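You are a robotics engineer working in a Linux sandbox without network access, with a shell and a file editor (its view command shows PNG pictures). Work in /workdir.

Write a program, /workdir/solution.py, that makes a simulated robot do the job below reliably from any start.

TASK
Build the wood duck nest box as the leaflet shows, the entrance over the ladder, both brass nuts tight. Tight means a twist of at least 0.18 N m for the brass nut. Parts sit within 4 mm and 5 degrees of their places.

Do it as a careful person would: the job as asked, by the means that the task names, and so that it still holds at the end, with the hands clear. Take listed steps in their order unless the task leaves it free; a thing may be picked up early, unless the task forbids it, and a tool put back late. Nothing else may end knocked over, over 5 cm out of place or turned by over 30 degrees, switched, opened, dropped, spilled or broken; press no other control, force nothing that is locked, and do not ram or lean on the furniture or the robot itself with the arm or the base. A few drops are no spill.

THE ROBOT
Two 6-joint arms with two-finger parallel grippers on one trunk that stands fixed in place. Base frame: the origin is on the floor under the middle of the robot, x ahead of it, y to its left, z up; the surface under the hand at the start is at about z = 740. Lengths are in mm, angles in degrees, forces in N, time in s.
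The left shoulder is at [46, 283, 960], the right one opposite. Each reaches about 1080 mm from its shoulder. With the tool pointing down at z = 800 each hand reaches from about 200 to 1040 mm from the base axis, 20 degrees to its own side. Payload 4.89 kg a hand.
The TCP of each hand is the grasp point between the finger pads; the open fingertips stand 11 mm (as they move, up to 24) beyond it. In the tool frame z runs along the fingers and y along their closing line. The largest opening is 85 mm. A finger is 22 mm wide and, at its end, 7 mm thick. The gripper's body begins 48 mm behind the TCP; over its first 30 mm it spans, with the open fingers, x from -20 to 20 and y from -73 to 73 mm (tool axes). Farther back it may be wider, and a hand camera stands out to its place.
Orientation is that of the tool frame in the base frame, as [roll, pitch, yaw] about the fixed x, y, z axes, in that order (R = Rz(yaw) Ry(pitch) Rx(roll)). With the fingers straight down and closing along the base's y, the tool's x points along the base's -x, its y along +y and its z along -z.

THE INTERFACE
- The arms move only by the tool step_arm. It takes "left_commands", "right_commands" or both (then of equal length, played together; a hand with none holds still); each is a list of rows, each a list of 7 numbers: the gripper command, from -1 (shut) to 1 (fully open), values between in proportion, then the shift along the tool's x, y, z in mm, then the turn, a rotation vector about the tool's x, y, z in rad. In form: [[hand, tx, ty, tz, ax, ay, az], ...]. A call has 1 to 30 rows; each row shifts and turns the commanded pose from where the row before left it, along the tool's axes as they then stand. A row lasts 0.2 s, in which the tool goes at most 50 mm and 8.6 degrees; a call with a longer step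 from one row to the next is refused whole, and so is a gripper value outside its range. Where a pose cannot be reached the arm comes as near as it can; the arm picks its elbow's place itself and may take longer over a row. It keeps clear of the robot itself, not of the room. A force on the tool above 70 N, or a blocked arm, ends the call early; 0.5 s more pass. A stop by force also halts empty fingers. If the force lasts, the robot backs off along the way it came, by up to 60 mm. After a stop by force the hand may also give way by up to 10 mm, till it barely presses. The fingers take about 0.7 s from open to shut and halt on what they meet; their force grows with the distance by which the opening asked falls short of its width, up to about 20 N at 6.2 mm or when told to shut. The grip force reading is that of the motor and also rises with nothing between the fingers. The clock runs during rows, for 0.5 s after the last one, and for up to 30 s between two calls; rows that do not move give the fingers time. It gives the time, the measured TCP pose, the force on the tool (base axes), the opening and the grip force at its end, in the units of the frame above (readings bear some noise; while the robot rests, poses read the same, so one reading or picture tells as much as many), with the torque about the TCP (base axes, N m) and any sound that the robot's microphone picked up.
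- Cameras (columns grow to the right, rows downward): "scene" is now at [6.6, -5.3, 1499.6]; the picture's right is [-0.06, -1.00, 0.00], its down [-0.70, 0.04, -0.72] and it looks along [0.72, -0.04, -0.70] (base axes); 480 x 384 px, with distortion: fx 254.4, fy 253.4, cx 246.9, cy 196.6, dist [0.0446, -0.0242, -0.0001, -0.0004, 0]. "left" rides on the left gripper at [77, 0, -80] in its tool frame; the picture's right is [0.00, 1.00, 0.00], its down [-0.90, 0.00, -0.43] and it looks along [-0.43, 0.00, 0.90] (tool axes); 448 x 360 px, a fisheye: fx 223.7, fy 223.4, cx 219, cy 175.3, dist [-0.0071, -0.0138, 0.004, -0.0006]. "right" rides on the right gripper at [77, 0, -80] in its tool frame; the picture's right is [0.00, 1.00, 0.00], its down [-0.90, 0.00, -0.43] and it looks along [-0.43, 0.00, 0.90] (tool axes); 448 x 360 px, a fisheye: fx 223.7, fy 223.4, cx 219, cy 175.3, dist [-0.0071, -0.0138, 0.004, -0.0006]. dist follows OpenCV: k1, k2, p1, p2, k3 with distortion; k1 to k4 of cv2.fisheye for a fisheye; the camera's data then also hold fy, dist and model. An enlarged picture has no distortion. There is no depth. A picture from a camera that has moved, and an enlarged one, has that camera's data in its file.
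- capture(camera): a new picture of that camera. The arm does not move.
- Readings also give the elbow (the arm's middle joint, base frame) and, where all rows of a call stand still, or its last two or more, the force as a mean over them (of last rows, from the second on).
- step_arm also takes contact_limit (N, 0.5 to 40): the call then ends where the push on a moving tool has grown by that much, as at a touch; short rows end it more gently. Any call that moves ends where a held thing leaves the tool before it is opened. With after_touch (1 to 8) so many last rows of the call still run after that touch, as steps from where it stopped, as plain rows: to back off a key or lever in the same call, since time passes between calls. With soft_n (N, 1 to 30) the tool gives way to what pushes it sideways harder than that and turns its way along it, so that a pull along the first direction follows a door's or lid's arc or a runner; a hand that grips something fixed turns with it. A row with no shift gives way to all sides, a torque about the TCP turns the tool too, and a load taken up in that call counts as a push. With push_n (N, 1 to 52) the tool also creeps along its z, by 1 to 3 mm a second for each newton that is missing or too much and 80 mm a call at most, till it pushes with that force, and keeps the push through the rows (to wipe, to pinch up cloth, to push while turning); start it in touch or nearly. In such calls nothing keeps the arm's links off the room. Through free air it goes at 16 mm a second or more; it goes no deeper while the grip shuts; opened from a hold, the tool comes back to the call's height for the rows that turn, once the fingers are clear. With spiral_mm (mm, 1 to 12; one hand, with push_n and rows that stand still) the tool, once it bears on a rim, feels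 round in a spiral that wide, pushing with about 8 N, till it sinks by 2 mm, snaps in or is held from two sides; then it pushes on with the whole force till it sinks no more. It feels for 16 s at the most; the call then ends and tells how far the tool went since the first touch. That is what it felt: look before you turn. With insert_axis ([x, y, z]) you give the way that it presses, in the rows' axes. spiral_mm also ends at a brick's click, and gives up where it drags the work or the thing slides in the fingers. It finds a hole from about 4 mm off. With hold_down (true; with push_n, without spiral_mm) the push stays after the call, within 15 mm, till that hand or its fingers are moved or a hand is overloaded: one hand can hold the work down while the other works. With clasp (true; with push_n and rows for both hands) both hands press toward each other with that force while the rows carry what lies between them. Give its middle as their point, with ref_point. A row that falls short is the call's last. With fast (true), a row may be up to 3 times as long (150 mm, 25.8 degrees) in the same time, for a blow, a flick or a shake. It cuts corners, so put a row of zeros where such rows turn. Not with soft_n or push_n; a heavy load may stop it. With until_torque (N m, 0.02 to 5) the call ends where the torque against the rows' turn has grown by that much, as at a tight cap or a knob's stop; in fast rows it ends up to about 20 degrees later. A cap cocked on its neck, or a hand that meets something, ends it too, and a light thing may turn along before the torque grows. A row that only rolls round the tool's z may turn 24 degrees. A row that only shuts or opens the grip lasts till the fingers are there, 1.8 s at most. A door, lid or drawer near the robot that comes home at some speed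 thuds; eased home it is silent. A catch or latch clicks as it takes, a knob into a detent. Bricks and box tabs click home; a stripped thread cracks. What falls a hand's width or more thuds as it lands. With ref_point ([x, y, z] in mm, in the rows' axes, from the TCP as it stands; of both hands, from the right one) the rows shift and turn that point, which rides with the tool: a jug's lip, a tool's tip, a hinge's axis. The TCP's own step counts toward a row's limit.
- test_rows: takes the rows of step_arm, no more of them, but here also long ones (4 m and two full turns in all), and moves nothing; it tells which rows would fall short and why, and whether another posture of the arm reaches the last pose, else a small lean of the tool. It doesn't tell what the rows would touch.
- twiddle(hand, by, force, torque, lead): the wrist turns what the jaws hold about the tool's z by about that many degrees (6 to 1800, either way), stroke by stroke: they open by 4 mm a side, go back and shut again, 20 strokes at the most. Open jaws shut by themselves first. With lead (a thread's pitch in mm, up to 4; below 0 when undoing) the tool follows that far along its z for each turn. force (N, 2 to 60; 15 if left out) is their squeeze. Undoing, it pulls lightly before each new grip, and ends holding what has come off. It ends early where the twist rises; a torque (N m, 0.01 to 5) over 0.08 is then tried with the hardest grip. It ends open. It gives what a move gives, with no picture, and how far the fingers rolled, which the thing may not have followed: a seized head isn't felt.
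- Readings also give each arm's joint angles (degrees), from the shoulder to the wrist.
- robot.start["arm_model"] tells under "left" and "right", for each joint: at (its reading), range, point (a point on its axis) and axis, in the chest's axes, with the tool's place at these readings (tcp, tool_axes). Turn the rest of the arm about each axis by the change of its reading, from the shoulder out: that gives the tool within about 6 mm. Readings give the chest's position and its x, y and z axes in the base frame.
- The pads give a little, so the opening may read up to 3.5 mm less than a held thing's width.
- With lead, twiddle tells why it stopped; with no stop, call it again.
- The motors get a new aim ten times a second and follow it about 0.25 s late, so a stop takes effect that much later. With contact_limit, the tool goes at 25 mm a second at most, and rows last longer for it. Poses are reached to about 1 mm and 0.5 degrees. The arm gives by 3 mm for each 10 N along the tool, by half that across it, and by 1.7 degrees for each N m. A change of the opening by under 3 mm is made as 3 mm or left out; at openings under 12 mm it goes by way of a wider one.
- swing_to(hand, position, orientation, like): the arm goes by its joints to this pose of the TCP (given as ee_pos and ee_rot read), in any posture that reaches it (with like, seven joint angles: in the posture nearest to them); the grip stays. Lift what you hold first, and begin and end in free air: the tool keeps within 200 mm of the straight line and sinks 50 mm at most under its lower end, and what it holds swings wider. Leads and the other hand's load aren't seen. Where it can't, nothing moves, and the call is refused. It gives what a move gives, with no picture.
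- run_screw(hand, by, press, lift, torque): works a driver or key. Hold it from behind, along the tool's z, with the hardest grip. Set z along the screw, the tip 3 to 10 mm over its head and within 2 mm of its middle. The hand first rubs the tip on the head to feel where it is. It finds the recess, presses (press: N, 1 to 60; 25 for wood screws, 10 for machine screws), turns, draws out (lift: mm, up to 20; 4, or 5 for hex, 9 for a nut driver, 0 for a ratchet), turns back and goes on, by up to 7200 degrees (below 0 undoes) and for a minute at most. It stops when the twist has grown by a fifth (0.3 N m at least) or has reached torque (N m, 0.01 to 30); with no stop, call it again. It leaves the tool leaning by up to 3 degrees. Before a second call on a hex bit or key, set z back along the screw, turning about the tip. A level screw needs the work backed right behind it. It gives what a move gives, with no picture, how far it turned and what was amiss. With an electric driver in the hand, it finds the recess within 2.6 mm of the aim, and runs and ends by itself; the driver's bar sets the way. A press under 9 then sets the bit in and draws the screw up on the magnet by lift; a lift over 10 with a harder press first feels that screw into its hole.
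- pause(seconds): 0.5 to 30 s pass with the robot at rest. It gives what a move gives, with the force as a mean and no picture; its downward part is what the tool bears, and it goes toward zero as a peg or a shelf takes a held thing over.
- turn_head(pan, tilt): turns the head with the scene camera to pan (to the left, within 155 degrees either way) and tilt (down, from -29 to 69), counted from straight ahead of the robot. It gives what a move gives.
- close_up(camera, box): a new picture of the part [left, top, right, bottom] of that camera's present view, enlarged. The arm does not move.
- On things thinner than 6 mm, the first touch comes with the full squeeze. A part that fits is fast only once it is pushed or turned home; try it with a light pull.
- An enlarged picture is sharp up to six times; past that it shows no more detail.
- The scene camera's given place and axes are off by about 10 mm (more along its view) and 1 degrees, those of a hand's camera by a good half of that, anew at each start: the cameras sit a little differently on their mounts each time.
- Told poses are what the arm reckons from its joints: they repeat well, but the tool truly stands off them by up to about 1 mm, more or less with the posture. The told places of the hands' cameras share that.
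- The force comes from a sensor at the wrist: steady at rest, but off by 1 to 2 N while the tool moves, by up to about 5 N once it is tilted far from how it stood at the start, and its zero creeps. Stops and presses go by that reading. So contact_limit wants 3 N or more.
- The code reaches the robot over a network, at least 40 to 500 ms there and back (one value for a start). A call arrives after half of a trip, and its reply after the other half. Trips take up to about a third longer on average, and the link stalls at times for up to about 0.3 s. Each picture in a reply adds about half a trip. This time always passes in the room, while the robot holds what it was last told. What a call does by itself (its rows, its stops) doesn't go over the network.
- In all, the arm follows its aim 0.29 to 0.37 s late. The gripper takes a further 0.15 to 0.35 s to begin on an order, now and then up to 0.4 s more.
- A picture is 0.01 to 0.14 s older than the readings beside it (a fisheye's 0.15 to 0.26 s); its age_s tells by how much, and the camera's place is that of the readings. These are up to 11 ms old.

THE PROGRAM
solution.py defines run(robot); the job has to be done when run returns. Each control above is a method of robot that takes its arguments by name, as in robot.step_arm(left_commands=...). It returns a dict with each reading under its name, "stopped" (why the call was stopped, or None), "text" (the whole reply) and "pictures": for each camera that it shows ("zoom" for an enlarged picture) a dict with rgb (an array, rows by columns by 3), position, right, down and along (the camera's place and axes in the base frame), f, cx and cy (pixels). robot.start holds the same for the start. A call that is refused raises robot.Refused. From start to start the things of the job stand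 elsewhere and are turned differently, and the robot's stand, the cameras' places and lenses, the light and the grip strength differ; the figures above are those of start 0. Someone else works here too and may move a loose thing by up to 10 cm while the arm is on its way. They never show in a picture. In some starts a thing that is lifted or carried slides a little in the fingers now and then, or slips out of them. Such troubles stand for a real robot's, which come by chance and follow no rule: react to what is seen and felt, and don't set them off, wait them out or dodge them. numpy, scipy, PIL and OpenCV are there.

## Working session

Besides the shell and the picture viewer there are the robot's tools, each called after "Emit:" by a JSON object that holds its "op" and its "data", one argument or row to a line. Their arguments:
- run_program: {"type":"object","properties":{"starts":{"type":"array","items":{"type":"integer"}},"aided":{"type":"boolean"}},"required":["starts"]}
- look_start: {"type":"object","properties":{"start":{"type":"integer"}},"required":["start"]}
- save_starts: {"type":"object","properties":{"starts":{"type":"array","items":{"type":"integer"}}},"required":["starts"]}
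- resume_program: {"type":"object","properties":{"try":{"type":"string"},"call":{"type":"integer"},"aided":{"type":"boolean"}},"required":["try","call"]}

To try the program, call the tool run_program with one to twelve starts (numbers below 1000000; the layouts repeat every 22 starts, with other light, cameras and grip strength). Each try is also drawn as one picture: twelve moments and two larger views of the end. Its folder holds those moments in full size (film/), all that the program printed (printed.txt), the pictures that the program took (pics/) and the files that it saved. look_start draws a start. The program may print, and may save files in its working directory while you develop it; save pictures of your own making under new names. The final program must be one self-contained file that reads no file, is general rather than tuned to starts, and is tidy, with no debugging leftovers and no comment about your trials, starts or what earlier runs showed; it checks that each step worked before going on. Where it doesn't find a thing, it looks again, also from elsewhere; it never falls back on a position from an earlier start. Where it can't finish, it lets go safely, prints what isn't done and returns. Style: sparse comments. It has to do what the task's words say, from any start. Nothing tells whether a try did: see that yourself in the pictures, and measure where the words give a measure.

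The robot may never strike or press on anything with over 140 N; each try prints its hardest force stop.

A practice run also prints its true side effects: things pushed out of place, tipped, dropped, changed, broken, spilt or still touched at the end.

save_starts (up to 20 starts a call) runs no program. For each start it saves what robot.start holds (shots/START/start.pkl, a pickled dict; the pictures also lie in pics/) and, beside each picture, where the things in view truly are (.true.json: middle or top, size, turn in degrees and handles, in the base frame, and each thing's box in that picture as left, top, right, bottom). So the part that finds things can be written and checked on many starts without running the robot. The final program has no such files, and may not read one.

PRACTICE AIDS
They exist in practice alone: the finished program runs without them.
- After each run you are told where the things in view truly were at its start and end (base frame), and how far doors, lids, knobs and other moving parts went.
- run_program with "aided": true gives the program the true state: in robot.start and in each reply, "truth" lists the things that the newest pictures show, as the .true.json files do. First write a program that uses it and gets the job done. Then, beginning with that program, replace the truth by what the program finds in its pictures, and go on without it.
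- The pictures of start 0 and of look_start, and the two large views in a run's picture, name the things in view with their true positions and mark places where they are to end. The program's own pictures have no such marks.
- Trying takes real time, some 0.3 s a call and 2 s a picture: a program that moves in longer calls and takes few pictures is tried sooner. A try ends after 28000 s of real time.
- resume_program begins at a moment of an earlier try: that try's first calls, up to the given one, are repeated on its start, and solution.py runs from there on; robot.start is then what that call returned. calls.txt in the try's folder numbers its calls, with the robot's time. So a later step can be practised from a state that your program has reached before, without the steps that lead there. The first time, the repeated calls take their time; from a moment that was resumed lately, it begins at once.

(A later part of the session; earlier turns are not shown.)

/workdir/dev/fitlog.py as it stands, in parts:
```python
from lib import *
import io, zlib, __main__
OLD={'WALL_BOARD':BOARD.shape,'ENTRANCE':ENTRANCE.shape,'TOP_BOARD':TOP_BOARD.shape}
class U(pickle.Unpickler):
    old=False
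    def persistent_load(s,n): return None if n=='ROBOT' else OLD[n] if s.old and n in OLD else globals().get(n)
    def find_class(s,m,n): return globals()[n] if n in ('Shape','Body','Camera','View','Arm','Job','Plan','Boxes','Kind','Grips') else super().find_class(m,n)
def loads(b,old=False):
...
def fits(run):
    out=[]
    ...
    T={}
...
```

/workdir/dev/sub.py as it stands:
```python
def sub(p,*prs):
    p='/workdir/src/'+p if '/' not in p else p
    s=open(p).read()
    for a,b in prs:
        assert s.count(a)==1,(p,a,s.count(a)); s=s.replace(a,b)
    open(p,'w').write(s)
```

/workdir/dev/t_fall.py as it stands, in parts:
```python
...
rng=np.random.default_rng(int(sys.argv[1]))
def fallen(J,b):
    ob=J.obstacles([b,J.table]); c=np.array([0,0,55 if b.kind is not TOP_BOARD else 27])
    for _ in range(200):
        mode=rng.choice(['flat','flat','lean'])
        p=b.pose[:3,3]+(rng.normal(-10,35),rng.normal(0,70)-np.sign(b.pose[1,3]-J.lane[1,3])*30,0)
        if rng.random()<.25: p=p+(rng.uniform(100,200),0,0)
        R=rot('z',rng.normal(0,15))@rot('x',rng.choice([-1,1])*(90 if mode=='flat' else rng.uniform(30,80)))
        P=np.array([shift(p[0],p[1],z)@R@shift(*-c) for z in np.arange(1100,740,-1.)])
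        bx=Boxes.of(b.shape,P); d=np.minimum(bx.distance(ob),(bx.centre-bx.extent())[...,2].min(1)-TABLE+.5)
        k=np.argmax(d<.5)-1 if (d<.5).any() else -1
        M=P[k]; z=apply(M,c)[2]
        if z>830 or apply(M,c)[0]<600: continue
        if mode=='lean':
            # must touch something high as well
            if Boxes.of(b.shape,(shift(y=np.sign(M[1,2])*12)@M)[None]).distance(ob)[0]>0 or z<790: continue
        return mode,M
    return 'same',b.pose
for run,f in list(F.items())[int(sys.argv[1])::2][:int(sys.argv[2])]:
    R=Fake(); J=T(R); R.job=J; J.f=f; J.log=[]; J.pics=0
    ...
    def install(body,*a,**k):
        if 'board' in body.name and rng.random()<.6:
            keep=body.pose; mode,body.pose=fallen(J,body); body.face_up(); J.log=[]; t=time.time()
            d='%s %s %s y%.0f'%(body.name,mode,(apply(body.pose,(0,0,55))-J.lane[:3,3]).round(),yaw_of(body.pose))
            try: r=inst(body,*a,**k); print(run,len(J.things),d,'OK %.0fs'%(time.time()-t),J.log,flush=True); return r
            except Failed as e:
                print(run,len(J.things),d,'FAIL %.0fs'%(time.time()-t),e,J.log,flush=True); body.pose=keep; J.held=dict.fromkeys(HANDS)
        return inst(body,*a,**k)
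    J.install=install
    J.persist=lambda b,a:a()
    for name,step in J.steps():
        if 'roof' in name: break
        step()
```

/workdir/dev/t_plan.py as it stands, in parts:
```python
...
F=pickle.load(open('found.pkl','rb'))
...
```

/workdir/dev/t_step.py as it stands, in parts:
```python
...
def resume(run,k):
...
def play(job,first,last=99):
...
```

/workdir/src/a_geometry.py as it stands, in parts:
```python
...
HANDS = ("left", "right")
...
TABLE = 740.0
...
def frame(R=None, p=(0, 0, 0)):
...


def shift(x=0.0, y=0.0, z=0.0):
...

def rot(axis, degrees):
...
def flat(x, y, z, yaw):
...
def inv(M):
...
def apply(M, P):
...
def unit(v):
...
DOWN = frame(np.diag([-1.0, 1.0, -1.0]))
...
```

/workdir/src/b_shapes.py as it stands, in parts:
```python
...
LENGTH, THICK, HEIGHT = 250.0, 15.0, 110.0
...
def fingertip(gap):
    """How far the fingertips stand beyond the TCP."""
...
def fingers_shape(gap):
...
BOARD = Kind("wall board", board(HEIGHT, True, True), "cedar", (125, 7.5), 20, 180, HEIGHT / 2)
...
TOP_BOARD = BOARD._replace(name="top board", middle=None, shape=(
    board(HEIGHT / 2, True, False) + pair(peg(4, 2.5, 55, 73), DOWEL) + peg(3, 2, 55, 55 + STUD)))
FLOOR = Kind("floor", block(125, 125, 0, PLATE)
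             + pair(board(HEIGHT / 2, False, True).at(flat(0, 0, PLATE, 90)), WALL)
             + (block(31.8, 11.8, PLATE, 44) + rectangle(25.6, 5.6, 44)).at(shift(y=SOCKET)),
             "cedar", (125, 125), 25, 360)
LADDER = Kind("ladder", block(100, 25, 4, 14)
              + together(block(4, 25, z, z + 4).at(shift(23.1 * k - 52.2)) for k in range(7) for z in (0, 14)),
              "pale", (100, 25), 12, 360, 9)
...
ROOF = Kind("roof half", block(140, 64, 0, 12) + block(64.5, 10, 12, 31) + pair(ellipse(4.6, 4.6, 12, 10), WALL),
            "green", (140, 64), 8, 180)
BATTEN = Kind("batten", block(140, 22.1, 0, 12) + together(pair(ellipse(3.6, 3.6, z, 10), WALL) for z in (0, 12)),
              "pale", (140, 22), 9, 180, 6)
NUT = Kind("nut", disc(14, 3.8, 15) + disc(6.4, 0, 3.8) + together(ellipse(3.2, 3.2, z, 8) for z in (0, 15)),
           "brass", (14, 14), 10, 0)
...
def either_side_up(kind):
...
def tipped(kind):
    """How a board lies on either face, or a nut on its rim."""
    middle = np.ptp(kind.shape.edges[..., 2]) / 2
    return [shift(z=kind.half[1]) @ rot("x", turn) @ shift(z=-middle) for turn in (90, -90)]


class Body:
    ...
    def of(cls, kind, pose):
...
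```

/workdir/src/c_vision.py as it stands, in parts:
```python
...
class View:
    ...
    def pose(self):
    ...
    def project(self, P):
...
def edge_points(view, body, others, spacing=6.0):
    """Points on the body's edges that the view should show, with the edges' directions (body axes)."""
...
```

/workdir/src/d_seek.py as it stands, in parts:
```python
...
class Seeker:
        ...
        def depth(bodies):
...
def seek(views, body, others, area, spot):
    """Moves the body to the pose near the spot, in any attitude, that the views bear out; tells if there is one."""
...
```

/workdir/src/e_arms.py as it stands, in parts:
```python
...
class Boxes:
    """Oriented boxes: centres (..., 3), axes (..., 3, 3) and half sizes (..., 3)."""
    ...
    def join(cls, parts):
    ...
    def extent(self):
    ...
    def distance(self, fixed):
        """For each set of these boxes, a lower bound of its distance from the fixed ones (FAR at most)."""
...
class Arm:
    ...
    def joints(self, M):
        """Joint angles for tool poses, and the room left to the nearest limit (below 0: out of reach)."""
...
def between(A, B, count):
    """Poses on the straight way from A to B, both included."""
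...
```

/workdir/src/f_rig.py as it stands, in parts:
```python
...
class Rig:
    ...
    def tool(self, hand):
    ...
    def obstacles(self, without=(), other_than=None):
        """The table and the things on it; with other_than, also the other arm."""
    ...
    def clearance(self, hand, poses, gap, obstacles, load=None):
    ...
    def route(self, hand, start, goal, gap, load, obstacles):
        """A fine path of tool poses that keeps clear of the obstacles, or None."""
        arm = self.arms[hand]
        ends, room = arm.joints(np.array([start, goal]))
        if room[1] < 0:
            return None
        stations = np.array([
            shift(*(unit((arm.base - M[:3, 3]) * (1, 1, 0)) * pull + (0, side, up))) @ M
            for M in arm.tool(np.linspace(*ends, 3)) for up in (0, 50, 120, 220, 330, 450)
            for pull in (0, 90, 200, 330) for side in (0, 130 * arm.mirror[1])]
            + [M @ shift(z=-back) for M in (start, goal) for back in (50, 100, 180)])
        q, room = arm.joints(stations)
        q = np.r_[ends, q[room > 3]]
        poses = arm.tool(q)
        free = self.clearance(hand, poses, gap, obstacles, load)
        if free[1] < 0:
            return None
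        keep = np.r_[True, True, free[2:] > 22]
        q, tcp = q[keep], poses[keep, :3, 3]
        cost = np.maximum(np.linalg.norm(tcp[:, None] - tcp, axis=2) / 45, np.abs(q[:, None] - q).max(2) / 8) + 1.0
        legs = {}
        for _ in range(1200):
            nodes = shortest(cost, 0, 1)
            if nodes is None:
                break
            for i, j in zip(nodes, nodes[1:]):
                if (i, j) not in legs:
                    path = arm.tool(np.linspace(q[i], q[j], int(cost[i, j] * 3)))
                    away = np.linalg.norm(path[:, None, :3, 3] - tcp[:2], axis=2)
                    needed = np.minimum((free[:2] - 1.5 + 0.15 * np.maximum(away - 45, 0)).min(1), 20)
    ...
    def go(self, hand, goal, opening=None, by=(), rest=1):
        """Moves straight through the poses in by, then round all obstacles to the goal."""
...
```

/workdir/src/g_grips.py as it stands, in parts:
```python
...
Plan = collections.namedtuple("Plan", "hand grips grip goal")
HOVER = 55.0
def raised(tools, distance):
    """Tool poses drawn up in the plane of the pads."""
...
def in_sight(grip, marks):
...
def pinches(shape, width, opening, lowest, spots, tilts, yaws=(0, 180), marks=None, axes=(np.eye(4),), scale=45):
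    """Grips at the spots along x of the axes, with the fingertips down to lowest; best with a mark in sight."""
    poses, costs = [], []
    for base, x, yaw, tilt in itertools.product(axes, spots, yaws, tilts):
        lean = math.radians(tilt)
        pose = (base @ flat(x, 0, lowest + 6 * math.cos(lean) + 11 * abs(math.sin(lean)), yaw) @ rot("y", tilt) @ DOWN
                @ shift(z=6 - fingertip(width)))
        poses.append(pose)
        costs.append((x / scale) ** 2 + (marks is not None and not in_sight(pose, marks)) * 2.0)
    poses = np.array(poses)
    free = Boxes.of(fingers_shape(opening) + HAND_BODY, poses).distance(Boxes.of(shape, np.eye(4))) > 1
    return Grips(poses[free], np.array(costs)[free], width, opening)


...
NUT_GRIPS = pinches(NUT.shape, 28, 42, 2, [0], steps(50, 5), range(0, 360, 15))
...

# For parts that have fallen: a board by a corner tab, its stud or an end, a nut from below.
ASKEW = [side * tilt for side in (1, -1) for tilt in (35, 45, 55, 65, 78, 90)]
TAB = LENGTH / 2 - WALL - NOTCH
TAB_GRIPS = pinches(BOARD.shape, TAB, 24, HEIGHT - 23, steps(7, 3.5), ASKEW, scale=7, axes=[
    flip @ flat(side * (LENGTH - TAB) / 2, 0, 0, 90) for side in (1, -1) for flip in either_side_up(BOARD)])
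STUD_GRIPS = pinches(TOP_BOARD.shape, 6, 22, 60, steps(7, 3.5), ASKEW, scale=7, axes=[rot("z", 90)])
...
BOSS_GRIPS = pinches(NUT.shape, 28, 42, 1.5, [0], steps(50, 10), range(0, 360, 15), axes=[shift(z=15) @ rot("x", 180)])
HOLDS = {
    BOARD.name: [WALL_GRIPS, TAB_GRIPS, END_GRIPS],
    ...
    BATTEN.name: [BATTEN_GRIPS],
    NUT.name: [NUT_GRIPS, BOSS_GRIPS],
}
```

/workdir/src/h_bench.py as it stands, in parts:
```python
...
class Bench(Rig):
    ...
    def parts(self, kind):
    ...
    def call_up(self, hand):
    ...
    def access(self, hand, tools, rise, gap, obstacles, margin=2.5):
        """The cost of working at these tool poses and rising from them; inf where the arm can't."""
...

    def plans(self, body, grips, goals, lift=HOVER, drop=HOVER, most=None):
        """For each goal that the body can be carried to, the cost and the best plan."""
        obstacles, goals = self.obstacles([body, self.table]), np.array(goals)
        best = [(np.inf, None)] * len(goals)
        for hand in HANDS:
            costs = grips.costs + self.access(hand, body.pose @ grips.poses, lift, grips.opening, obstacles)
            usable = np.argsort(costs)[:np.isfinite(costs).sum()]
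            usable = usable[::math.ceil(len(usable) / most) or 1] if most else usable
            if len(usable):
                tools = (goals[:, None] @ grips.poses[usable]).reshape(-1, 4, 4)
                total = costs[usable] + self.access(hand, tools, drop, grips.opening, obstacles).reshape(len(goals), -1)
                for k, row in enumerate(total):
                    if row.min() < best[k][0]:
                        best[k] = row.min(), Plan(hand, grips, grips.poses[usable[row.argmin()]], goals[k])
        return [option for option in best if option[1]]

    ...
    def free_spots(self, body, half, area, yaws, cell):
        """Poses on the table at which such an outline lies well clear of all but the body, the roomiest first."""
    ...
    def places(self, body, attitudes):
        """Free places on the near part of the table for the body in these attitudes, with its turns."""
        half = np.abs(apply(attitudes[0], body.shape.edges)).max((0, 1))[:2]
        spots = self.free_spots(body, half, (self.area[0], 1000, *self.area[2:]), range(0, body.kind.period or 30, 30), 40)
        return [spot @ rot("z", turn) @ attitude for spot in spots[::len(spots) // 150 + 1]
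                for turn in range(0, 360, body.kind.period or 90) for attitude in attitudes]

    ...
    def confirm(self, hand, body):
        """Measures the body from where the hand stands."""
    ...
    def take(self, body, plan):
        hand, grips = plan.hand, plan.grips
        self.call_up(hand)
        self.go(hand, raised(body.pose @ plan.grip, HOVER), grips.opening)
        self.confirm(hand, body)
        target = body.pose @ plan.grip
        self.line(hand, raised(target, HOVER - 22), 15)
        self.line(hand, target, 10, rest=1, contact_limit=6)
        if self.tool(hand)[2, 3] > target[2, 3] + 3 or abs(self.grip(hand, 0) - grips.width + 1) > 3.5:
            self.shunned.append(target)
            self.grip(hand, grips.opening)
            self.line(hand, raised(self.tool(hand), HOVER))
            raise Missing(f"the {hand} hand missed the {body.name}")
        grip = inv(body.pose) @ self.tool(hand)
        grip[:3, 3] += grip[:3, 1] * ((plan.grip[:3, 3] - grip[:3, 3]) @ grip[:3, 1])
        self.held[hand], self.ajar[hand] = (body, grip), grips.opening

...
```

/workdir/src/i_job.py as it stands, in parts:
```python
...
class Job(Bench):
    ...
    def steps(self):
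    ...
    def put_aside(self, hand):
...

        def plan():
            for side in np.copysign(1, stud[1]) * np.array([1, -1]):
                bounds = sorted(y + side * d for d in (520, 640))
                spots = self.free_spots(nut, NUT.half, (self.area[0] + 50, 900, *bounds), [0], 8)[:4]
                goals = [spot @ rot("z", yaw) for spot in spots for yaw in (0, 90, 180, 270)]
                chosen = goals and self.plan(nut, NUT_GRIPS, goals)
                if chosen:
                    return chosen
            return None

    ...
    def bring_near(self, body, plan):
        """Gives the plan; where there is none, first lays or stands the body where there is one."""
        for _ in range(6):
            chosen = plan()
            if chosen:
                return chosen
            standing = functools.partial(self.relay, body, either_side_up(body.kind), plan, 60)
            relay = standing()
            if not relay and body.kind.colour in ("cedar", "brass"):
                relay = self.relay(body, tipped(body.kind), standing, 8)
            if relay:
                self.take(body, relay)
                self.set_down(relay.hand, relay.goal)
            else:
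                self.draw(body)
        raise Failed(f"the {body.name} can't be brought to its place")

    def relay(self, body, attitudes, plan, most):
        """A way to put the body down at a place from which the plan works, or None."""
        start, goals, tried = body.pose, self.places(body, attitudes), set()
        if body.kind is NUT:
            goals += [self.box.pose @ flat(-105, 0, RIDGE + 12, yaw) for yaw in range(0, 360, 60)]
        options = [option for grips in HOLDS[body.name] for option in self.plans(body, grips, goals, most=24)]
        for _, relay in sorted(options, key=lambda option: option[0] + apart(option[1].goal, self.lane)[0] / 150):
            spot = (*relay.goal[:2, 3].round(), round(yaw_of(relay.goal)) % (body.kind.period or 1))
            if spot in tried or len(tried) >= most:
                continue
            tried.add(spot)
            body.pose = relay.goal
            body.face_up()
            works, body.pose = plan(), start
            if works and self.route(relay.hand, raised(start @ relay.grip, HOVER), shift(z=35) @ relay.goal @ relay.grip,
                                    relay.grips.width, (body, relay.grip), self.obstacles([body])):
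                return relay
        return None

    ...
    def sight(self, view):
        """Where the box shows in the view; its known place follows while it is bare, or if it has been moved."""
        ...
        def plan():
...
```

View /workdir/dev/v/a.png

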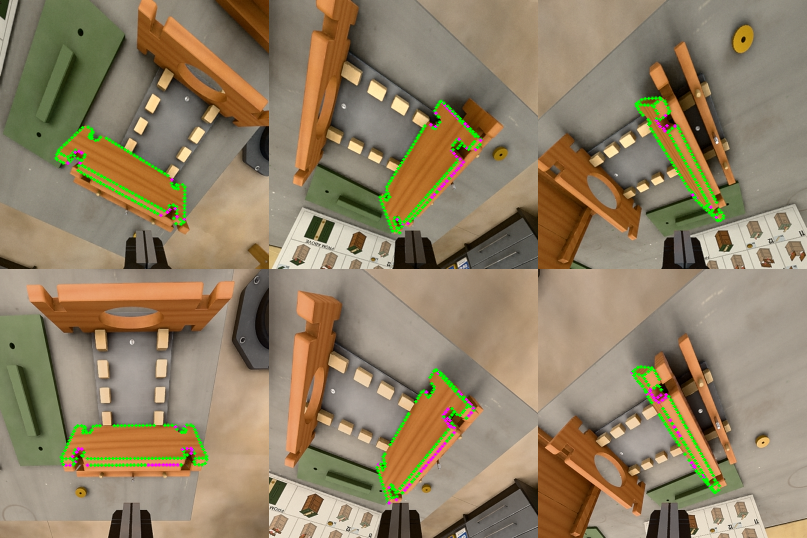

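```bash
cd /workdir/dev; sed -n '/  45   SEEK/,/ 135 /p' ../runs/019_start56/printed.txt | cut -c1-190 | head -44; cat > x2.py <<'E'
from fitlog import *
def crop(v,b,others,S=260,R=26):
    c=v.project(apply(b.pose,b.centre)); r=np.linalg.norm(v.project(apply(b.pose,b.centre)+v.pose[:3,0]*R)-c)
    k=S/(2*r); A=np.array([[k,0,S/2-k*c[0]],[0,k,S/2-k*c[1]]])
    im=cv2.warpAffine(np.ascontiguousarray(v.rgb[...,::-1]),A,(S,S),flags=cv2.INTER_CUBIC); o=im.copy()
    for p in v.project(apply(b.pose,edge_points(v,b,others,3.0)[0])): cv2.circle(o,np.round(A@np.r_[p,1]).astype(int).tolist(),1,(255,0,0),-1)
    return o
if __name__=='__main__':
  rows=[]
  for a in sys.argv[1:]:
    run,n=a.split(':')
    views,body,others,area,spot=loads(open(f'../runs/{run}/seek{n}.bin','rb').read())
    ok=seek(views,body,others,area,spot); print(a,ok,apply(body.pose,body.centre).round(1),body.pose[:3,2].round(2))
    ims=[crop(v,body,others,200,30) for v in views]; ims+=[ims[0]*0]*(3-len(ims))
    rows.append(np.hstack(ims))
  rows+=[rows[0]*0]*(len(rows)%2)
  cv2.imwrite('v/a.png',np.vstack([np.hstack(rows[i:i+2]) for i in range(0,len(rows),2)]))
E
python x2.py 019_start56:76 019_start56:82 019_start58:50 019_start58:56 019_start58:528 019_start58:552
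```

```text
  45   SEEK nut True spot [642 -23 748] middle [642.2 -22.6 746.0] 77 x [0.22 0.98 0.00] z [-0.00 -0.00 1.00]
  47    fit nut [-1.8 -0.7 0.0 0.0 0.0 0.0] 0.97/141
  50   took nut NUT_GRIPS right at [642.5 -24.4 740.0] 77 [-0.00 -0.00 1.00] grip [0.0 0.0 25.9] [0.00 0.00 -1.00] off [0.0 0.0 -0.7 0.2 0.1 0.1] gap 26.8
  53    step_arm right {'contact_limit': 4} [642.8 -483.8 766.6] F [-0.3 0.4 0.7] gap 26.8 -> CONTACT | 
  56    fit nut [-0.9 -1.0 0.0 -0.0 0.0 0.0] 0.96/141
  56   set down at [641.9 -483.7 740.0] 180 [0.00 0.00 1.00]
  59    fit nut [-0.2 -0.5 0.0 0.0 -0.0 -0.0] 0.99/141
  62   took nut NUT_GRIPS left at [646.7 241.4 740.0] -0 [-0.00 -0.00 1.00] grip [-0.0 -4.6 27.9] [0.00 0.26 -0.97] off [-0.2 -0.0 0.5 0.1 -0.3 -0.2] gap 28.0
  64    step_arm left {} [678.1 255.0 904.8] F [-0.4 0.9 -0.9] gap 0.0 -> stopped in row 5 (left hand): the held thing left the tool; the commanded pose is now the measured one | 
the nut slipped out of the left hand: trying again
  70   SEEK nut True spot [647 238 760] middle [604.8 231.1 747.8] -124 x [-0.56 -0.83 0.05] z [-0.07 -0.01 -1.00]
  76   SEEK nut True spot [605 231 746] middle [605.0 231.5 749.2] 51 x [0.62 0.78 0.02] z [0.03 0.00 -1.00]
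the nut is out of reach: trying again
  82   SEEK nut True spot [605 232 760] middle [605.1 231.0 741.4] 54 x [0.58 0.81 0.02] z [-0.02 -0.01 1.00]
  88   SEEK nut True spot [605 231 743] middle [605.1 231.5 749.4] -147 x [-0.84 -0.54 0.01] z [-0.02 -0.00 -1.00]
  91    fit nut [0.3 -0.4 -0.4 -0.0 0.0 -0.0] 0.63/207
  94   took nut BOSS_GRIPS right at [605.2 231.0 755.8] -147 [-0.02 -0.00 -1.00] grip [0.0 -13.7 -10.3] [-0.00 0.77 0.64] off [0.7 -0.0 -0.7 0.0 0.3 -0.1] gap 27.2
  97    step_arm right {'contact_limit': 4} [709.6 -471.5 768.8] F [0.1 0.1 1.1] gap 27.2 -> CONTACT | 
 100    fit nut [-2.5 -0.6 0.7 0.0 -0.2 0.0] 0.84/192
 100   set down at [720.4 -471.7 754.0] -90 [1.00 -0.00 0.00]
 102    fit nut [-0.1 -0.1 1.2 0.1 -0.5 0.0] 0.89/165
 105   took nut NUT_GRIPS right at [722.3 -469.1 754.7] -89 [1.00 0.01 0.00] grip [-0.0 -13.7 25.8] [0.00 0.77 -0.64] off [0.0 0.0 -0.8 0.1 -0.2 -0.1] gap 28.0
 109    SOUND ['heard: thud']
 111    fit nut [0.2 1.7 0.0 -0.0 -0.0 0.0] 0.42/147
the nut is not where it was: trying again
 117   SEEK nut True spot [843 6 778] middle [871.8 -64.2 746.0] -0 x [1.00 -0.01 0.00] z [-0.00 -0.00 1.00]
 123   SEEK nut True spot [872 -64 748] middle [871.4 -64.2 746.0] 1 x [1.00 0.01 0.00] z [-0.00 0.00 1.00]
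 126    fit floor [0.1 -0.6 -0.0 -0.0 -0.0 -0.1] 0.92/546
 129   took floor FLOOR_GRIPS left at [875.5 105.6 740.0] 72 [0.00 0.00 1.00] grip [-97.5 4.8 67.5] [-0.00 -0.26 -0.97] off [-0.9 -0.0 0.2 0.1 -0.0 -0.0] gap 14.8
 133    fit floor [-0.2 -1.2 0.0 0.0 -0.0 -0.8] 0.86/491
 135    fit nut [1.5 -1.0 0.0 -0.0 -0.0 -0.0] 0.98/65
019_start56:76 True [605.  231.5 747.7] [ 0.03  0.   -1.  ]
019_start56:82 True [605.1 231.  742.9] [-0.02 -0.01  1.  ]
019_start58:50 True [800.4 399.2 774.5] [-1.   -0.04  0.03]
019_start58:56 False [800.4 399.2 774.5] [-1.   -0.04  0.03]
019_start58:528 True [765.8 232.  763.2] [-0.01  1.   -0.01]
019_start58:552 True [765.6 234.4 760.9] [-0.03 -0.99  0.1 ]
```

View /workdir/dev/v/a.png

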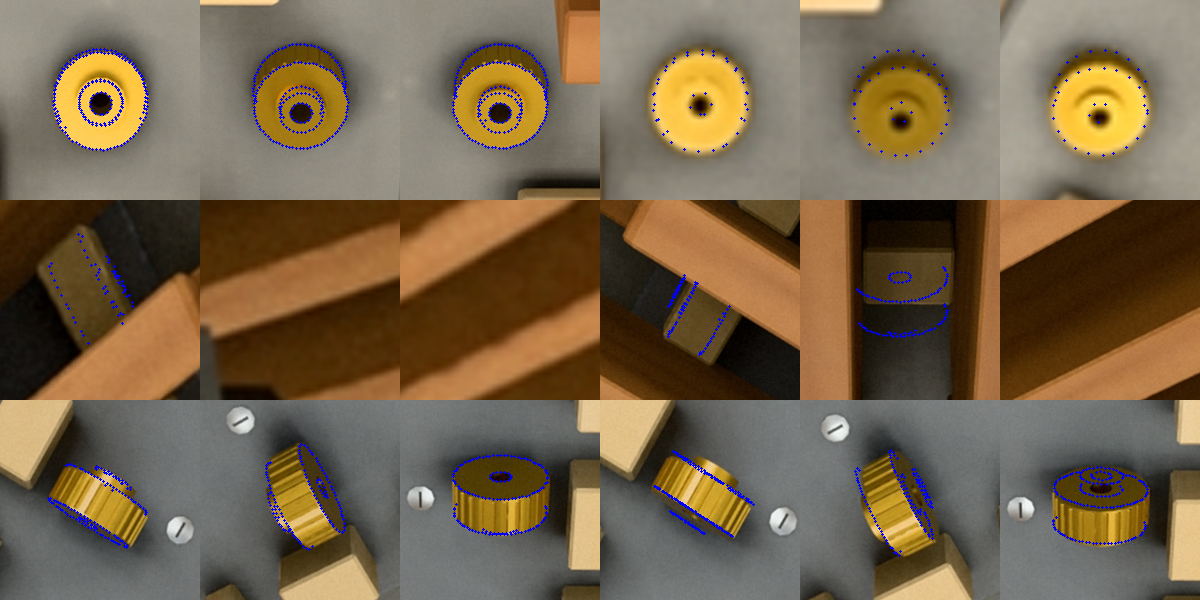

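```bash
cd /workdir/dev; python - <<'E'
from sub import sub
sub('i_job.py',('''        if body.kind is NUT:
            goals +=''','''        if body.kind is NUT and not self.parts(ROOF):
            goals +='''))
sub('g_grips.py',('''    """Grips at the spots along x of the axes, with the fingertips down to lowest; best with a mark in sight."""
    poses, costs = [], []
    for base, x, yaw, tilt in itertools.product(axes, spots, yaws, tilts):
        lean = math.radians(tilt)
        pose = (base @ flat(x, 0, lowest + 6 * math.cos(lean) + 11 * abs(math.sin(lean)), yaw) @ rot("y", tilt) @ DOWN
                @ shift(z=6 - fingertip(width)))
        poses.append(pose)
        costs.append((x / scale) ** 2 + (marks is not None and not in_sight(pose, marks)) * 2.0)
''','''    """Grips at the spots along x of the axes, with the fingertips down to lowest; best deep and with a mark in sight."""
    poses, costs = [], []
    for base, x, z, yaw, tilt in itertools.product(axes, spots, np.ravel(lowest), yaws, tilts):
        lean = math.radians(tilt)
        pose = (base @ flat(x, 0, z + 6 * math.cos(lean) + 11 * abs(math.sin(lean)), yaw) @ rot("y", tilt) @ DOWN
                @ shift(z=6 - fingertip(width)))
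        poses.append(pose)
        costs.append((x / scale) ** 2 + (z - np.min(lowest)) / 2 + (marks is not None and not in_sight(pose, marks)) * 2.0)
'''),
('''TAB_GRIPS = pinches(BOARD.shape, TAB, 24, HEIGHT - 23, steps(7, 3.5), ASKEW, scale=7, axes=[
''','''TAB_GRIPS = pinches(BOARD.shape, TAB, 24, (87, 94), steps(7, 3.5), [*steps(24, 12), *ASKEW], scale=7, axes=[
'''),
('''HOLDS = {''','''FACE_GRIPS = pinches(NUT.shape, 15, 28, (-8, -3), [0], [0], axes=[
    shift(z=7.5) @ rot("z", yaw) @ rot("x", 90) for yaw in range(0, 360, 15)])
HOLDS = {'''),
('[NUT_GRIPS, BOSS_GRIPS]','[NUT_GRIPS, BOSS_GRIPS, FACE_GRIPS]'),
("a nut from below.","a nut from below or by its faces."))
E
cat > t_redo.py <<'E'
"""t_redo.py RUN:STEP:SEEK ... : plans on from the pose found in that seek (fake robot)"""
import sys; ARGS=sys.argv[1:]; sys.argv=['x']
from t_step import *
import io,contextlib
def at_seek(run,k,n):
    job=resume(run,k); job.shunned=[]
    views,body,others,area,spot=fitlog.loads(open(f'/workdir/runs/{run}/seek{n}.bin','rb').read())
    line=[l for l in open(f'/workdir/runs/{run}/printed.txt') if l.startswith(f'{n:4d}   SEEK')][0]
    g=lambda key:np.array(line.split(f' {key} [')[1].split(']')[0].split(),float)
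    x,z=unit(g('x')),unit(g('z')); y=unit(np.cross(z,x)); R=np.c_[np.cross(y,z),y,z]
    pose=frame(R,g('middle')-R@body.shape.edges.reshape(-1,3).mean(0))
    same=[t for t in job.things if t.name==body.name]
    if body.kind is NUT and len(same)<len([o for o in others if o.name=='nut'])+1:
        b=[t for t in job.nuts.values() if t not in job.things][0]; job.things.append(b)
    else: b=max(same,key=lambda t:min([np.abs(t.pose-o.pose).max() for o in others if o.name==body.name],default=0))
    b.pose=pose
    return job,b,views
if __name__=='__main__':
  for a in ARGS:
    run,k,n=a.split(':'); k=int(k); job,b,views=at_seek(run,k,int(n)); t=time.time()
    job.persist=lambda b,a:a()
    print(a,play(job,k,k+1),round(time.time()-t),'s',' | '.join(job.log),flush=True)
E
grep -a '== ' ../runs/019_start58/printed.txt | tail -2;  python t_redo.py 019_start56:12:300 019_start61:12:255 019_start57:23:391 019_start57:23:403 019_start57:23:427 019_start58:23:528 019_start56:1:76 019_start56:1:88
```

```text
 466 == 22 the right nut  t=1194 real=51586
 477 == 23 the left nut  t=1221 real=51627
019_start56:12:300 FAILED a side wall 2: the wall board is out of reach 0 s 
019_start61:12:255 OK 1 s wal:l x-116 t34 r36/12 c3/37->848,145,180 | wal:l x9 t7 r47/25 c4/40
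019_start57:23:391 OK 28 s nut:l x0 t50 r25/30 c10/16 | nut:r x-0 t40 r31/33 c14/17->605,188,-90 | nut:l x0 t0 r53/24 c26/9
019_start57:23:403 FAILED the left nut: the nut is out of reach 1 s 
019_start57:23:427 FAILED the left nut: the nut is out of reach 1 s 
019_start58:23:528 OK 23 s nut:l x-12 t11 r69/34 c5/18 | nut:r x0 t40 r31/32 c14/24->608,268,90 | nut:l x0 t0 r52/11 c37/9
019_start56:1:76 FAILED the ladder: the nut is out of reach 3 s 
019_start56:1:88 FAILED the ladder: the nut is out of reach 4 s 
```

```bash
cd /workdir/dev; cat > x.py <<'E'
from t_redo import *
def why(job,b,grips):
    ob=job.obstacles([b,job.table])
    for g in grips:
        tools=b.pose@g.poses
        for h in HANDS:
            room=job.arms[h].joints(tools)[1]; ok=(room>5)&(tools[:,2,2]<-.25)
            if not ok.any(): continue
            cl=job.clearance(h,tools,g.opening,ob); acc=job.access(h,tools,HOVER,g.opening,ob)
            bulk=job.bulk(h,tools,g.opening); height=(bulk.centre-bulk.extent())[...,2]-TABLE
            tilt=np.degrees(np.arccos(-tools[:,2,2]))
            print(g.width,h,len(tools),'reach',ok.sum(),'clear',(ok&(cl>2.5)).sum(),'high',(ok&(cl>2.5)&(height.min(1)>0)).sum(),'access',np.isfinite(acc).sum(),'max tilt',tilt[np.isfinite(acc)].max(initial=0).round(), 'best cl',np.sort(cl[ok])[-3:].round(1))
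            if b.kind is not NUT and g is TAB_GRIPS:
              for i in np.argsort(-(cl-99*~ok))[:12:2]:
                way=np.array([raised(tools[i],z) for z in (0,27,55)]+[tools[i]@shift(z=-55)])
                print('   ',g.poses[i,:3,3].round(),tools[i,:3,2].round(2),job.arms[h].joints(way)[1].round(),job.clearance(h,way,g.opening,ob).round(1),acc[i])
if __name__=='__main__':
  for a in ARGS:
    run,k,n=a.split(':'); job,b,views=at_seek(run,int(k),int(n)); print(a,b.pose[:3,3].round(1),b.pose[:3,2].round(2)); why(job,b,HOLDS[b.name])
E
python x.py 019_start56:12:300 019_start57:23:403 019_start56:1:76
```

```text
019_start56:12:300 [767.7 474.8 766.2] [-0.    0.41  0.91]
15.0 left 312 reach 277 clear 0 high 0 access 0 max tilt 0.0 best cl [-6.6 -5.9 -5.9]
18.5 left 1360 reach 460 clear 0 high 0 access 0 max tilt 0.0 best cl [1.8 2.1 2.1]
    [116.  22. 117.] [ 0.    0.51 -0.86] [40. 40. 40. 39.] [ 2.1 25.3 40.  40. ] inf
    [116.  24. 114.] [ 0.    0.65 -0.76] [29. 29. 29. 29.] [ 1.8 22.3 40.  40. ] inf
    [-116.   22.  117.] [ 0.    0.51 -0.86] [39. 39. 39. 39.] [ 1.8 25.  40.  40. ] inf
    [116.  20. 119.] [ 0.    0.35 -0.94] [50. 50. 50. 50.] [ 1.8 27.  40.  40. ] inf
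    [-116.   20.  119.] [ 0.    0.35 -0.94] [50. 50. 48. 48.] [ 1.6 26.8 40.  40. ] inf
    [-116.   24.  114.] [ 0.    0.65 -0.76] [29. 29. 29. 29.] [ 1.5 22.3 40.  40. ] inf
15.0 left 112 reach 33 clear 0 high 0 access 0 max tilt 0.0 best cl [-10.5 -10.5 -10.5]
019_start57:23:403 [727.7 565.6 756. ] [ 0.04  0.01 -1.  ]
28 left 264 reach 241 clear 81 high 76 access 74 max tilt 51.0 best cl [15.5 16.3 16.3]
019_start56:1:76 [604.8 231.5 755.2] [ 0.03  0.   -1.  ]
28 left 264 reach 248 clear 70 high 66 access 65 max tilt 52.0 best cl [18.9 18.9 19.5]
28 right 264 reach 191 clear 64 high 61 access 61 max tilt 52.0 best cl [18.9 18.9 19.5]
```

```bash
cd /workdir/dev; python - <<'E'
from sub import sub
s=open('/workdir/src/h_bench.py').read()
i=s.index('    def plans('); j=s.index('    def plan(')
s=s[:i]+'''    def plans(self, body, grips, goals, lift=HOVER, drop=HOVER, margin=2.5):
        """For each goal that the body can be carried to, the cost and the best plan."""
        obstacles, goals, best = self.obstacles([body, self.table]), np.reshape(goals, (-1, 4, 4)), {}
        for hand in HANDS:
            costs = grips.costs + self.access(hand, body.pose @ grips.poses, lift, grips.opening, obstacles, margin)
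            pairs = np.argwhere((goals[:, 2, :3] @ grips.poses[:, :3, 2].T < -0.25) & (costs < np.inf))
            ends, holds = np.random.default_rng(0).permutation(pairs)[:9000].T
            totals = costs[holds] + self.access(hand, goals[ends] @ grips.poses[holds], drop, grips.opening, obstacles)
            for cost, end, hold in zip(totals, ends, holds):
                if cost < best.get(end, [np.inf])[0]:
                    best[end] = cost, Plan(hand, grips, grips.poses[hold], goals[end])
        return list(best.values())

'''+s[j:]
open('/workdir/src/h_bench.py','w').write(s)
sub('i_job.py',("self.plans(body, grips, goals, most=24)","self.plans(body, grips, goals, margin=1)"),
("chosen = goals and self.plan(nut, NUT_GRIPS, goals)","chosen = self.plan(nut, NUT_GRIPS, goals)"))
sub('b_shapes.py',('''    return [shift(z=kind.half[1]) @ rot("x", turn) @ shift(z=-middle) for turn in (90, -90)]''',
'''    return [shift(z=kind.half[1]) @ rot("x", turn) @ flat(0, 0, -middle, spin)
            for turn in (90, -90) for spin in ([0] if kind.period else range(0, 180, 30))]'''))
E
python t_redo.py 019_start56:12:300 019_start61:12:255 019_start57:23:391 019_start57:23:403 019_start57:23:427 019_start58:23:528 019_start56:1:76 019_start56:1:88
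```

```text
019_start56:12:300 OK 1 s wal:l x116 t21 r50/49 c2/30->968,-12,60 | wal:r x-66 t35 r36/36 c17/35
019_start61:12:255 OK 1 s wal:l x-116 t24 r46/48 c2/30->968,-15,-120 | wal:r x44 t35 r38/36 c18/40
019_start57:23:391 OK 32 s nut:l x0 t40 r32/20 c10/40 | nut:r x-0 t50 r9/39 c13/7->605,268,-90 | nut:l x0 t0 r49/24 c39/9
019_start57:23:403 OK 28 s nut:l x0 t40 r33/20 c10/17 | nut:r x-0 t40 r31/33 c14/17->605,188,-90 | nut:l x0 t0 r53/24 c26/9
019_start57:23:427 OK 17 s nut:l x7 t49 r41/39 c14/32 | nut:r x6 t45 r60/43 c14/3 | nut:l x0 t0 r59/24 c4/9
019_start58:23:528 OK 4 s nut:l x-14 t4 r65/45 c6/40 | nut:l x-10 t50 r21/31 c19/22->608,188,0 | nut:l x0 t0 r56/11 c13/9
019_start56:1:76 FAILED the ladder: the nut is out of reach 6 s 
019_start56:1:88 OK 9 s nut:l x7 t50 r27/43 c5/11 | nut:l x7 t40 r15/45 c11/30->634,552,90 | nut:r x0 t10 r59/61 c16/40->658,-584,180 | lad:l x-4 t45 r32/65 c15/40
```

```bash
cd /workdir/dev; python - <<'E'
from sub import sub
sub('h_bench.py',('''        spots = self.free_spots(body, half, (self.area[0], 1000, *self.area[2:]), range(0, body.kind.period or 30, 30), 40)
''','''        near, _, right, left = self.area
        spots = self.free_spots(body, half, (near + 80, 1000, right + 80, left - 60), range(0, body.kind.period or 30, 30), 40)
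'''))
E
cat > x.py <<'E'
from t_redo import *
old=T.relay; depth=[0]
def relay(s,body,att,plan,most):
    depth[0]+=1; t=time.time(); r=old(s,body,att,plan,most); depth[0]-=1
    print('  '*depth[0],'relay',len(att),body.pose[:3,3].round(),body.pose[:3,2].round(1),r and r.goal[:3,3].round(),round(time.time()-t,1)); return r
T.relay=relay
for a in ARGS:
    run,k,n=a.split(':'); k=int(k); job,b,views=at_seek(run,k,int(n)); job.persist=lambda b,a:a()
    print(a,play(job,k,k+1),' | '.join(job.log),flush=True)
E
python x.py 019_start56:1:76  019_start57:23:403 2>&1 | cut -c1-250
```

```text
 relay 1 [605. 232. 755.] [ 0.  0. -1.] None 0.1
   relay 1 [688. 241. 754.] [0. 1. 0.] None 0.2
   relay 1 [720. 168. 754.] [ 1. -0.  0.] None 0.1
   relay 1 [720. 208. 754.] [ 1. -0.  0.] None 0.1
   relay 1 [648. 656. 754.] [-0. -1.  0.] None 0.1
   relay 1 [848. 616. 754.] [-0. -1.  0.] None 0.1
   relay 1 [808. 656. 754.] [-0. -1.  0.] None 0.1
   relay 1 [648. 696. 754.] [-0. -1.  0.] None 0.1
   relay 1 [720. 688. 754.] [ 1. -0.  0.] None 0.0
 relay 12 [605. 232. 755.] [ 0.  0. -1.] None 5.6
019_start56:1:76 FAILED the ladder: the nut is out of reach 
 relay 1 [728. 566. 756.] [ 0.  0. -1.] None 0.0
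   relay 1 [885. 126. 754.] [ 0. -1.  0.] None 0.1
   relay 1 [925.  86. 754.] [-0. -1.  0.] None 0.6
   relay 1 [925. 286. 754.] [ 0. -1.  0.] None 0.0
   relay 1 [925. 246. 754.] [-0. -1.  0.] None 0.1
   relay 1 [965. 246. 754.] [ 0. -1.  0.] None 0.0
   relay 1 [885. 286. 754.] [-0. -1.  0.] None 0.1
   relay 1 [878. 319. 754.] [ 1. -0.  0.] None 0.0
   relay 1 [925. 406. 754.] [ 0. -1.  0.] None 0.0
 relay 12 [728. 566. 756.] [ 0.  0. -1.] None 2.6
019_start57:23:403 FAILED the left nut: the nut is out of reach 
```

```bash
cd /workdir/dev; python - <<'E'
from sub import sub
sub('i_job.py',('''            standing = functools.partial(self.relay, body, either_side_up(body.kind), plan, 60)
''','''            standing = functools.partial(self.relay, body, either_side_up(body.kind), plan)
'''),("tipped(body.kind), standing, 8)","tipped(body.kind), standing)"),("def relay(self, body, attitudes, plan, most):","def relay(self, body, attitudes, plan):"),("len(tried) >= most","len(tried) >= 60"))
sub('f_rig.py',('''        legs = {}
''','''        if load:
            cost += np.maximum(tcp[:2, 0].min() - tcp[:, 0], 0) / 15
        legs = {}
'''))
E
python t_redo.py 019_start56:1:76 019_start57:23:403 019_start57:23:391 019_start57:23:427 019_start58:23:528  019_start56:1:88 | cut -c1-250
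python - <<'E'
s=open('t_fall.py').read()
s=s.replace("mode=rng.choice(['flat','flat','lean'])\n","""mode=rng.choice(['flat','flat','lean','prop','prop','end'])
        if mode=='prop':
            side=rng.choice([-1,1]); foot=b.pose[:3,3]+(rng.normal(-5,25),rng.normal(0,25),0); yaw=rng.normal(0,2)
            for a in range(3,60):
                M=shift(foot[0],foot[1],770.5)@rot('z',yaw)@shift(y=side*7.5)@rot('x',-side*a)@shift(y=-side*7.5)
                if Boxes.of(b.shape,M[None]).distance(ob)[0]<.3: break
            if 5<a<58: return mode,M
            continue
""")
s=s.replace("        P=np.array([shift(p[0]","        if mode=='end': R=rot('z',rng.uniform(0,180))@rot('y',90)\n        P=np.array([shift(p[0]")
s=s.replace("if z>830 or","if z>(900 if mode=='end' else 830) or")
s=s.replace("J.log,flush=True); return r","len(J.log),flush=True); return r")
s=s.replace("for run,f in list(F.items())[int(sys.argv[1])::2][:int(sys.argv[2])]:","for run,f in list(F.items())[int(sys.argv[1])%2::2][:int(sys.argv[2])]:")
s=s.replace("e,J.log,flush=True); body.pose=keep","e,J.log,flush=True); pickle.dump((J.things,J.area,J.lane,body,J.state),open(f'v/fall_{sys.argv[1]}_{run}_{len(J.things)}.pkl','wb')); body.pose=keep")
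open('t_fall.py','w').write(s)
E
(timeout 1500 python t_fall.py 2 7 > v/fall2.txt 2>&1 &); (timeout 1500 python t_fall.py 3 7 > v/fall3.txt 2>&1 &) ; sleep 420; cat v/fall[23].txt | grep -c OK; grep -h FAIL v/fall[23].txt | cut -c1-200
```

```text
019_start56:1:76 OK 10 s nut:l x-10 t40 r31/33 c7/40 | nut:l x-12 t40 r18/55 c37/40->634,552,-90 | nut:r x0 t10 r59/61 c16/40->658,-584,180 | lad:l x-4 t45 r32/65 c15/40
019_start57:23:403 OK 5 s nut:l x7 t49 r40/35 c15/25 | nut:l x7 t40 r30/25 c17/36->925,148,180 | nut:l x0 t0 r31/24 c8/9
019_start57:23:391 OK 9 s nut:l x6 t39 r28/20 c13/9 | nut:r x6 t45 r25/43 c15/3 | nut:l x0 t0 r59/24 c4/9
019_start57:23:427 OK 8 s nut:l x0 t50 r26/30 c9/16 | nut:r x-0 t45 r26/70 c17/3 | nut:l x0 t0 r59/24 c4/9
019_start58:23:528 OK 4 s nut:l x-14 t4 r65/45 c6/40 | nut:l x-10 t50 r21/47 c19/27->968,308,0 | nut:l x0 t0 r11/11 c40/9
019_start56:1:88 OK 8 s nut:r x7 t49 r22/29 c6/35 | nut:r x6 t50 r52/35 c11/21->658,-584,90 | nut:r x0 t10 r59/61 c16/27->738,-608,180 | lad:l x-4 t45 r32/65 c15/40
0
```

```bash
cd /workdir/dev; tail -n 5 v/fall2.txt v/fall3.txt | cut -c1-200; pgrep -af t_fall
```

```text
==> v/fall2.txt <==

==> v/fall3.txt <==
```

```bash
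cd /workdir/dev; sed -i "s/if 'roof' in name: break/if 'roof half' in name: break/" t_fall.py; sed -i "s/    J.persist=lambda b,a:a()/    J.persist=lambda b,a:(J.shunned.clear(),a())/" t_fall.py; (timeout 560 python t_fall.py 2 7 > v/fall2.txt 2>&1 &); timeout 560 python t_fall.py 3 7 > v/fall3.txt 2>&1 ; sleep 5; cat v/fall[23].txt | grep -c OK; grep -h 'FAIL\|Error' v/fall[23].txt | cut -c1-200
```

```text
115
006_start0 20 wall board end [172. 146. 125.] y122 FAIL 1s no clear way for the left arm ['wal:l x-34 t48 r29/28 c26/11']
006_start4 22 wall board end [ -84. -120.  145.] y53 FAIL 1s no clear way for the left arm ['wal:l x-34 t48 r31/50 c11/40']
007_start9 10 top board end [ -54. -454.  155.] y153 FAIL 1s no clear way for the right arm ['top:r x-33 t48 r40/15 c40/22']
007_start14 17 wall board end [ -77. -259.  156.] y172 FAIL 1s no clear way for the right arm ['wal:r x-12 t48 r32/29 c40/40']
007_start10 19 wall board flat [-11. 294.  38.] y-6 FAIL 4s no clear way for the right arm ['wal:r x-116 t0 r37/36 c11/37->994,-98,30', 'wal:r x-116 t25 r21/25 c37/4->927,-330,120', 'wal:r x-51 t14 r3
007_start10 13 wall board flat [  49. -381.   38.] y5 FAIL 5s no clear way for the right arm ['wal:r x116 t25 r45/63 c40/19->847,-90,-90', 'wal:r x51 t21 r49/50 c13/40']
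007_start13 10 top board flat [ 231. -440.   20.] y18 FAIL 0s the top board is out of reach []
007_start17 12 wall board flat [ 13. 317.  38.] y7 FAIL 4s no clear way for the left arm ['wal:l x-116 t35 r37/65 c18/19->847,70,-90', 'wal:l x-53 t28 r42/28 c14/40']
```

```bash
cd /workdir/dev; grep -h -A1 NOROUTE v/fall[23].txt | tr '\n' ' ' | sed 's/NOROUTE/\n/g' | cut -c1-100 | head -3; python - <<'E'
import re
for f in ('v/fall2.txt','v/fall3.txt'):
    s=open(f).read()
    for m in re.finditer(r'NOROUTE((?:(?!NOROUTE).)*?)\n(\S+_start[^\n]*FAIL[^\n]*)',s,re.S):
        if ' OK ' in m.group(1): continue
        print(re.sub(r'\s+',' ',m.group(1))[:400]); print('    ',m.group(2)[:60])
E
```

```text
  
 left [[ 480.  620. 1130.]  [ 885.  190.  954.]] [[0.0, 0.0, -1.0], [0.4, -0.63, -0.67]] (array([[-4
 right [[ 906. -331. 1033.]  [ 847. -163.  843.]] [[0.03, 0.71, -0.71], [0.0, 0.71, -0.71]] (array([
 left [[ 480. 620. 1130.] [ 885. 190. 954.]] [[0.0, 0.0, -1.0], [0.4, -0.63, -0.67]] (array([[-42.2 , -6.25, 97.78, 91.53, 90. , -42.2 ], [ -4.41, 43.62, 76.64, 147.77, 48.97, -51.58]]), array([66.22, 28.97])) [40. 7.5] None {'wall board': array([40., 7.])}
     006_start0 20 wall board end [172. 146. 125.] y122 FAIL 1s n
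 left [[593. 212. 915.] [687. 71. 974.]] [[0.47, -0.0, -0.88], [-0.45, -0.59, -0.67]] (array([[ 9.82, 13.24, 124.72, 165.61, 94.59, 8.69], [ 5.48, 41.72, 61.68, 73.39, 50.6 , 47.69]]), array([39.28, 30.6 ])) [19.97 7.5 ] None {'wall board': array([40., 7.]), 'floor': array([20., 35.])}
     006_start4 22 wall board end [ -84. -120.  145.] y53 FAIL 1s
 right [[ 480. -620. 1130.] [ 681. -402. 983.]] [[0.0, -0.0, -1.0], [0.66, -0.33, -0.67]] (array([[-42.2 , -6.25, 97.78, 91.53, 90. , -42.2 ], [ -4.39, 16.63, 121.87, 184.27, 106.4 , 15.37]]), array([66.22, 42.13])) [40. 7.5] None {'top board': array([40., 7.])}
     007_start9 10 top board end [ -54. -454.  155.] y153 FAIL 1s
 right [[ 642. -98. 1030.] [ 612. -251. 963.]] [[0.24, 0.0, -0.97], [0.74, -0.11, -0.67]] (array([[ 19.04, 17.91, 90.34, 121.51, 94.53, 18.51], [ 8.99, 14.16, 130.45, 191.27, 102.81, 11.81]]), array([65.47, 33.55])) [24.95 7.5 ] None {'wall board': array([40., 7.])}
     007_start14 17 wall board end [ -77. -259.  156.] y172 FAIL 
 right [[ 952. -374. 972.] [ 631. 116. 1046.]] [[0.12, -0.21, -0.97], [-0.24, -0.0, -0.97]] (array([[ -2.47, 59.86, 27.13, 94.62, 101.78, -123.25], [ 31.03, 51.89, 26.36, 66.19, 82.84, 30.28]]), array([22.76, 21.48])) [22.94 15. ] wall board {'wall board': array([15., 40.]), 'floor': array([40., 15.])}
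     007_start10 19 wall board flat [-11. 294.  38.] y-6 FAIL 4s 
 right [[ 847. -141. 973.] [ 566. -51. 1212.]] [[0.0, 0.36, -0.93], [0.0, 0.36, -0.93]] (array([[ 4.24, 47.02, 50.87, 99.52, 69.06, -85.46], [ 15.8 , 10.31, 72.48, 88.76, 69.83, -73.13]]), array([48.87, 49.83])) [12.91 15. ] wall board {'wall board': array([15., 40.]), 'floor': array([13., 15.])}
     007_start10 13 wall board flat [  49. -381.   38.] y5 FAIL 5
 left [[ 847. 173. 973.] [ 762. 83. 1212.]] [[0.0, -0.47, -0.88], [-0.0, -0.47, -0.88]] (array([[ -0.02, 45.26, 55.44, 100.68, 62. , -90.02], [ 7.2 , 35.95, 37.03, 76.79, 62.24, -81.86]]), array([42. , 35.03])) [18.52 15. ] wall board {'wall board': array([15., 40.]), 'floor': array([19., 15.])}
     007_start17 12 wall board flat [ 13. 317.  38.] y7 FAIL 4s n
```

```bash
cd /workdir/dev; python - <<'E'
from sub import sub
sub('f_rig.py',("for pull in (0, 90, 200, 330)","for pull in (-50, 0, 90, 200, 330)"))
sub('h_bench.py',('''        hand, grips = plan.hand, plan.grips
        self.call_up(hand)
        self.go(hand, raised(body.pose @ plan.grip, HOVER), grips.opening)
        self.confirm(hand, body)
        target = body.pose @ plan.grip
        self.line(hand, raised(target, HOVER - 22), 15)
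''','''        hand, grips = plan.hand, plan.grips
        hover = inv(body.pose) @ raised(body.pose @ plan.grip, HOVER)
        room = Boxes.of(fingers_shape(grips.opening), hover[None]).distance(Boxes.of(body.shape, np.eye(4)))[0]
        if room < (grips.opening - grips.width) / 2 + 1:
            hover = plan.grip @ shift(z=-HOVER)
        self.call_up(hand)
        self.go(hand, body.pose @ hover, grips.opening)
        self.confirm(hand, body)
        target = body.pose @ plan.grip
        self.line(hand, body.pose @ between(hover, plan.grip, [0.4])[0], 15)
'''),('''            self.line(hand, raised(self.tool(hand), HOVER))
            raise Missing''','''            self.line(hand, body.pose @ hover)
            raise Missing'''))
E
cat > x.py <<'E'
from lib import *
for nm,k in (('WALL',BOARD),('TOP',TOP_BOARD),('LADDER',LADDER),('ROOF',ROOF),('BATTEN',BATTEN),('NUT',NUT),('UPRIGHT',NUT),('FLOOR',FLOOR),('TAB',BOARD)):
    g=globals()[nm+'_GRIPS']; ok=g.poses[:,2,2]<-.3
    r=Boxes.of(fingers_shape(g.opening),raised(g.poses[ok],HOVER)).distance(Boxes.of(k.shape,np.eye(4)))-(g.opening-g.width)/2-1
    print(nm,ok.sum(),(r<0).sum(),r.min().round(1))
E
python x.py;  (timeout 500 python t_fall.py 2 7 > v/fall2.txt 2>&1 &); timeout 500 python t_fall.py 3 7 > v/fall3.txt 2>&1 ; sleep 20; cat v/fall[23].txt | grep -c OK; grep -h 'FAIL\|Error' v/fall[23].txt | cut -c1-200
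```

```text
WALL 312 0 17.7
TOP 762 0 3.5
LADDER 485 0 31.0
ROOF 234 0 29.2
BATTEN 198 0 31.0
NUT 504 0 32.0
UPRIGHT 24 0 30.0
FLOOR 160 0 11.9
TAB 520 0 27.9
121
007_start10 19 wall board flat [-11. 294.  38.] y-6 FAIL 4s no clear way for the right arm ['wal:r x-116 t0 r37/36 c11/37->994,-98,30', 'wal:r x-116 t25 r21/25 c37/4->927,-330,120', 'wal:r x-51 t14 r3
007_start13 10 top board flat [ 231. -440.   20.] y18 FAIL 0s the top board is out of reach []
```

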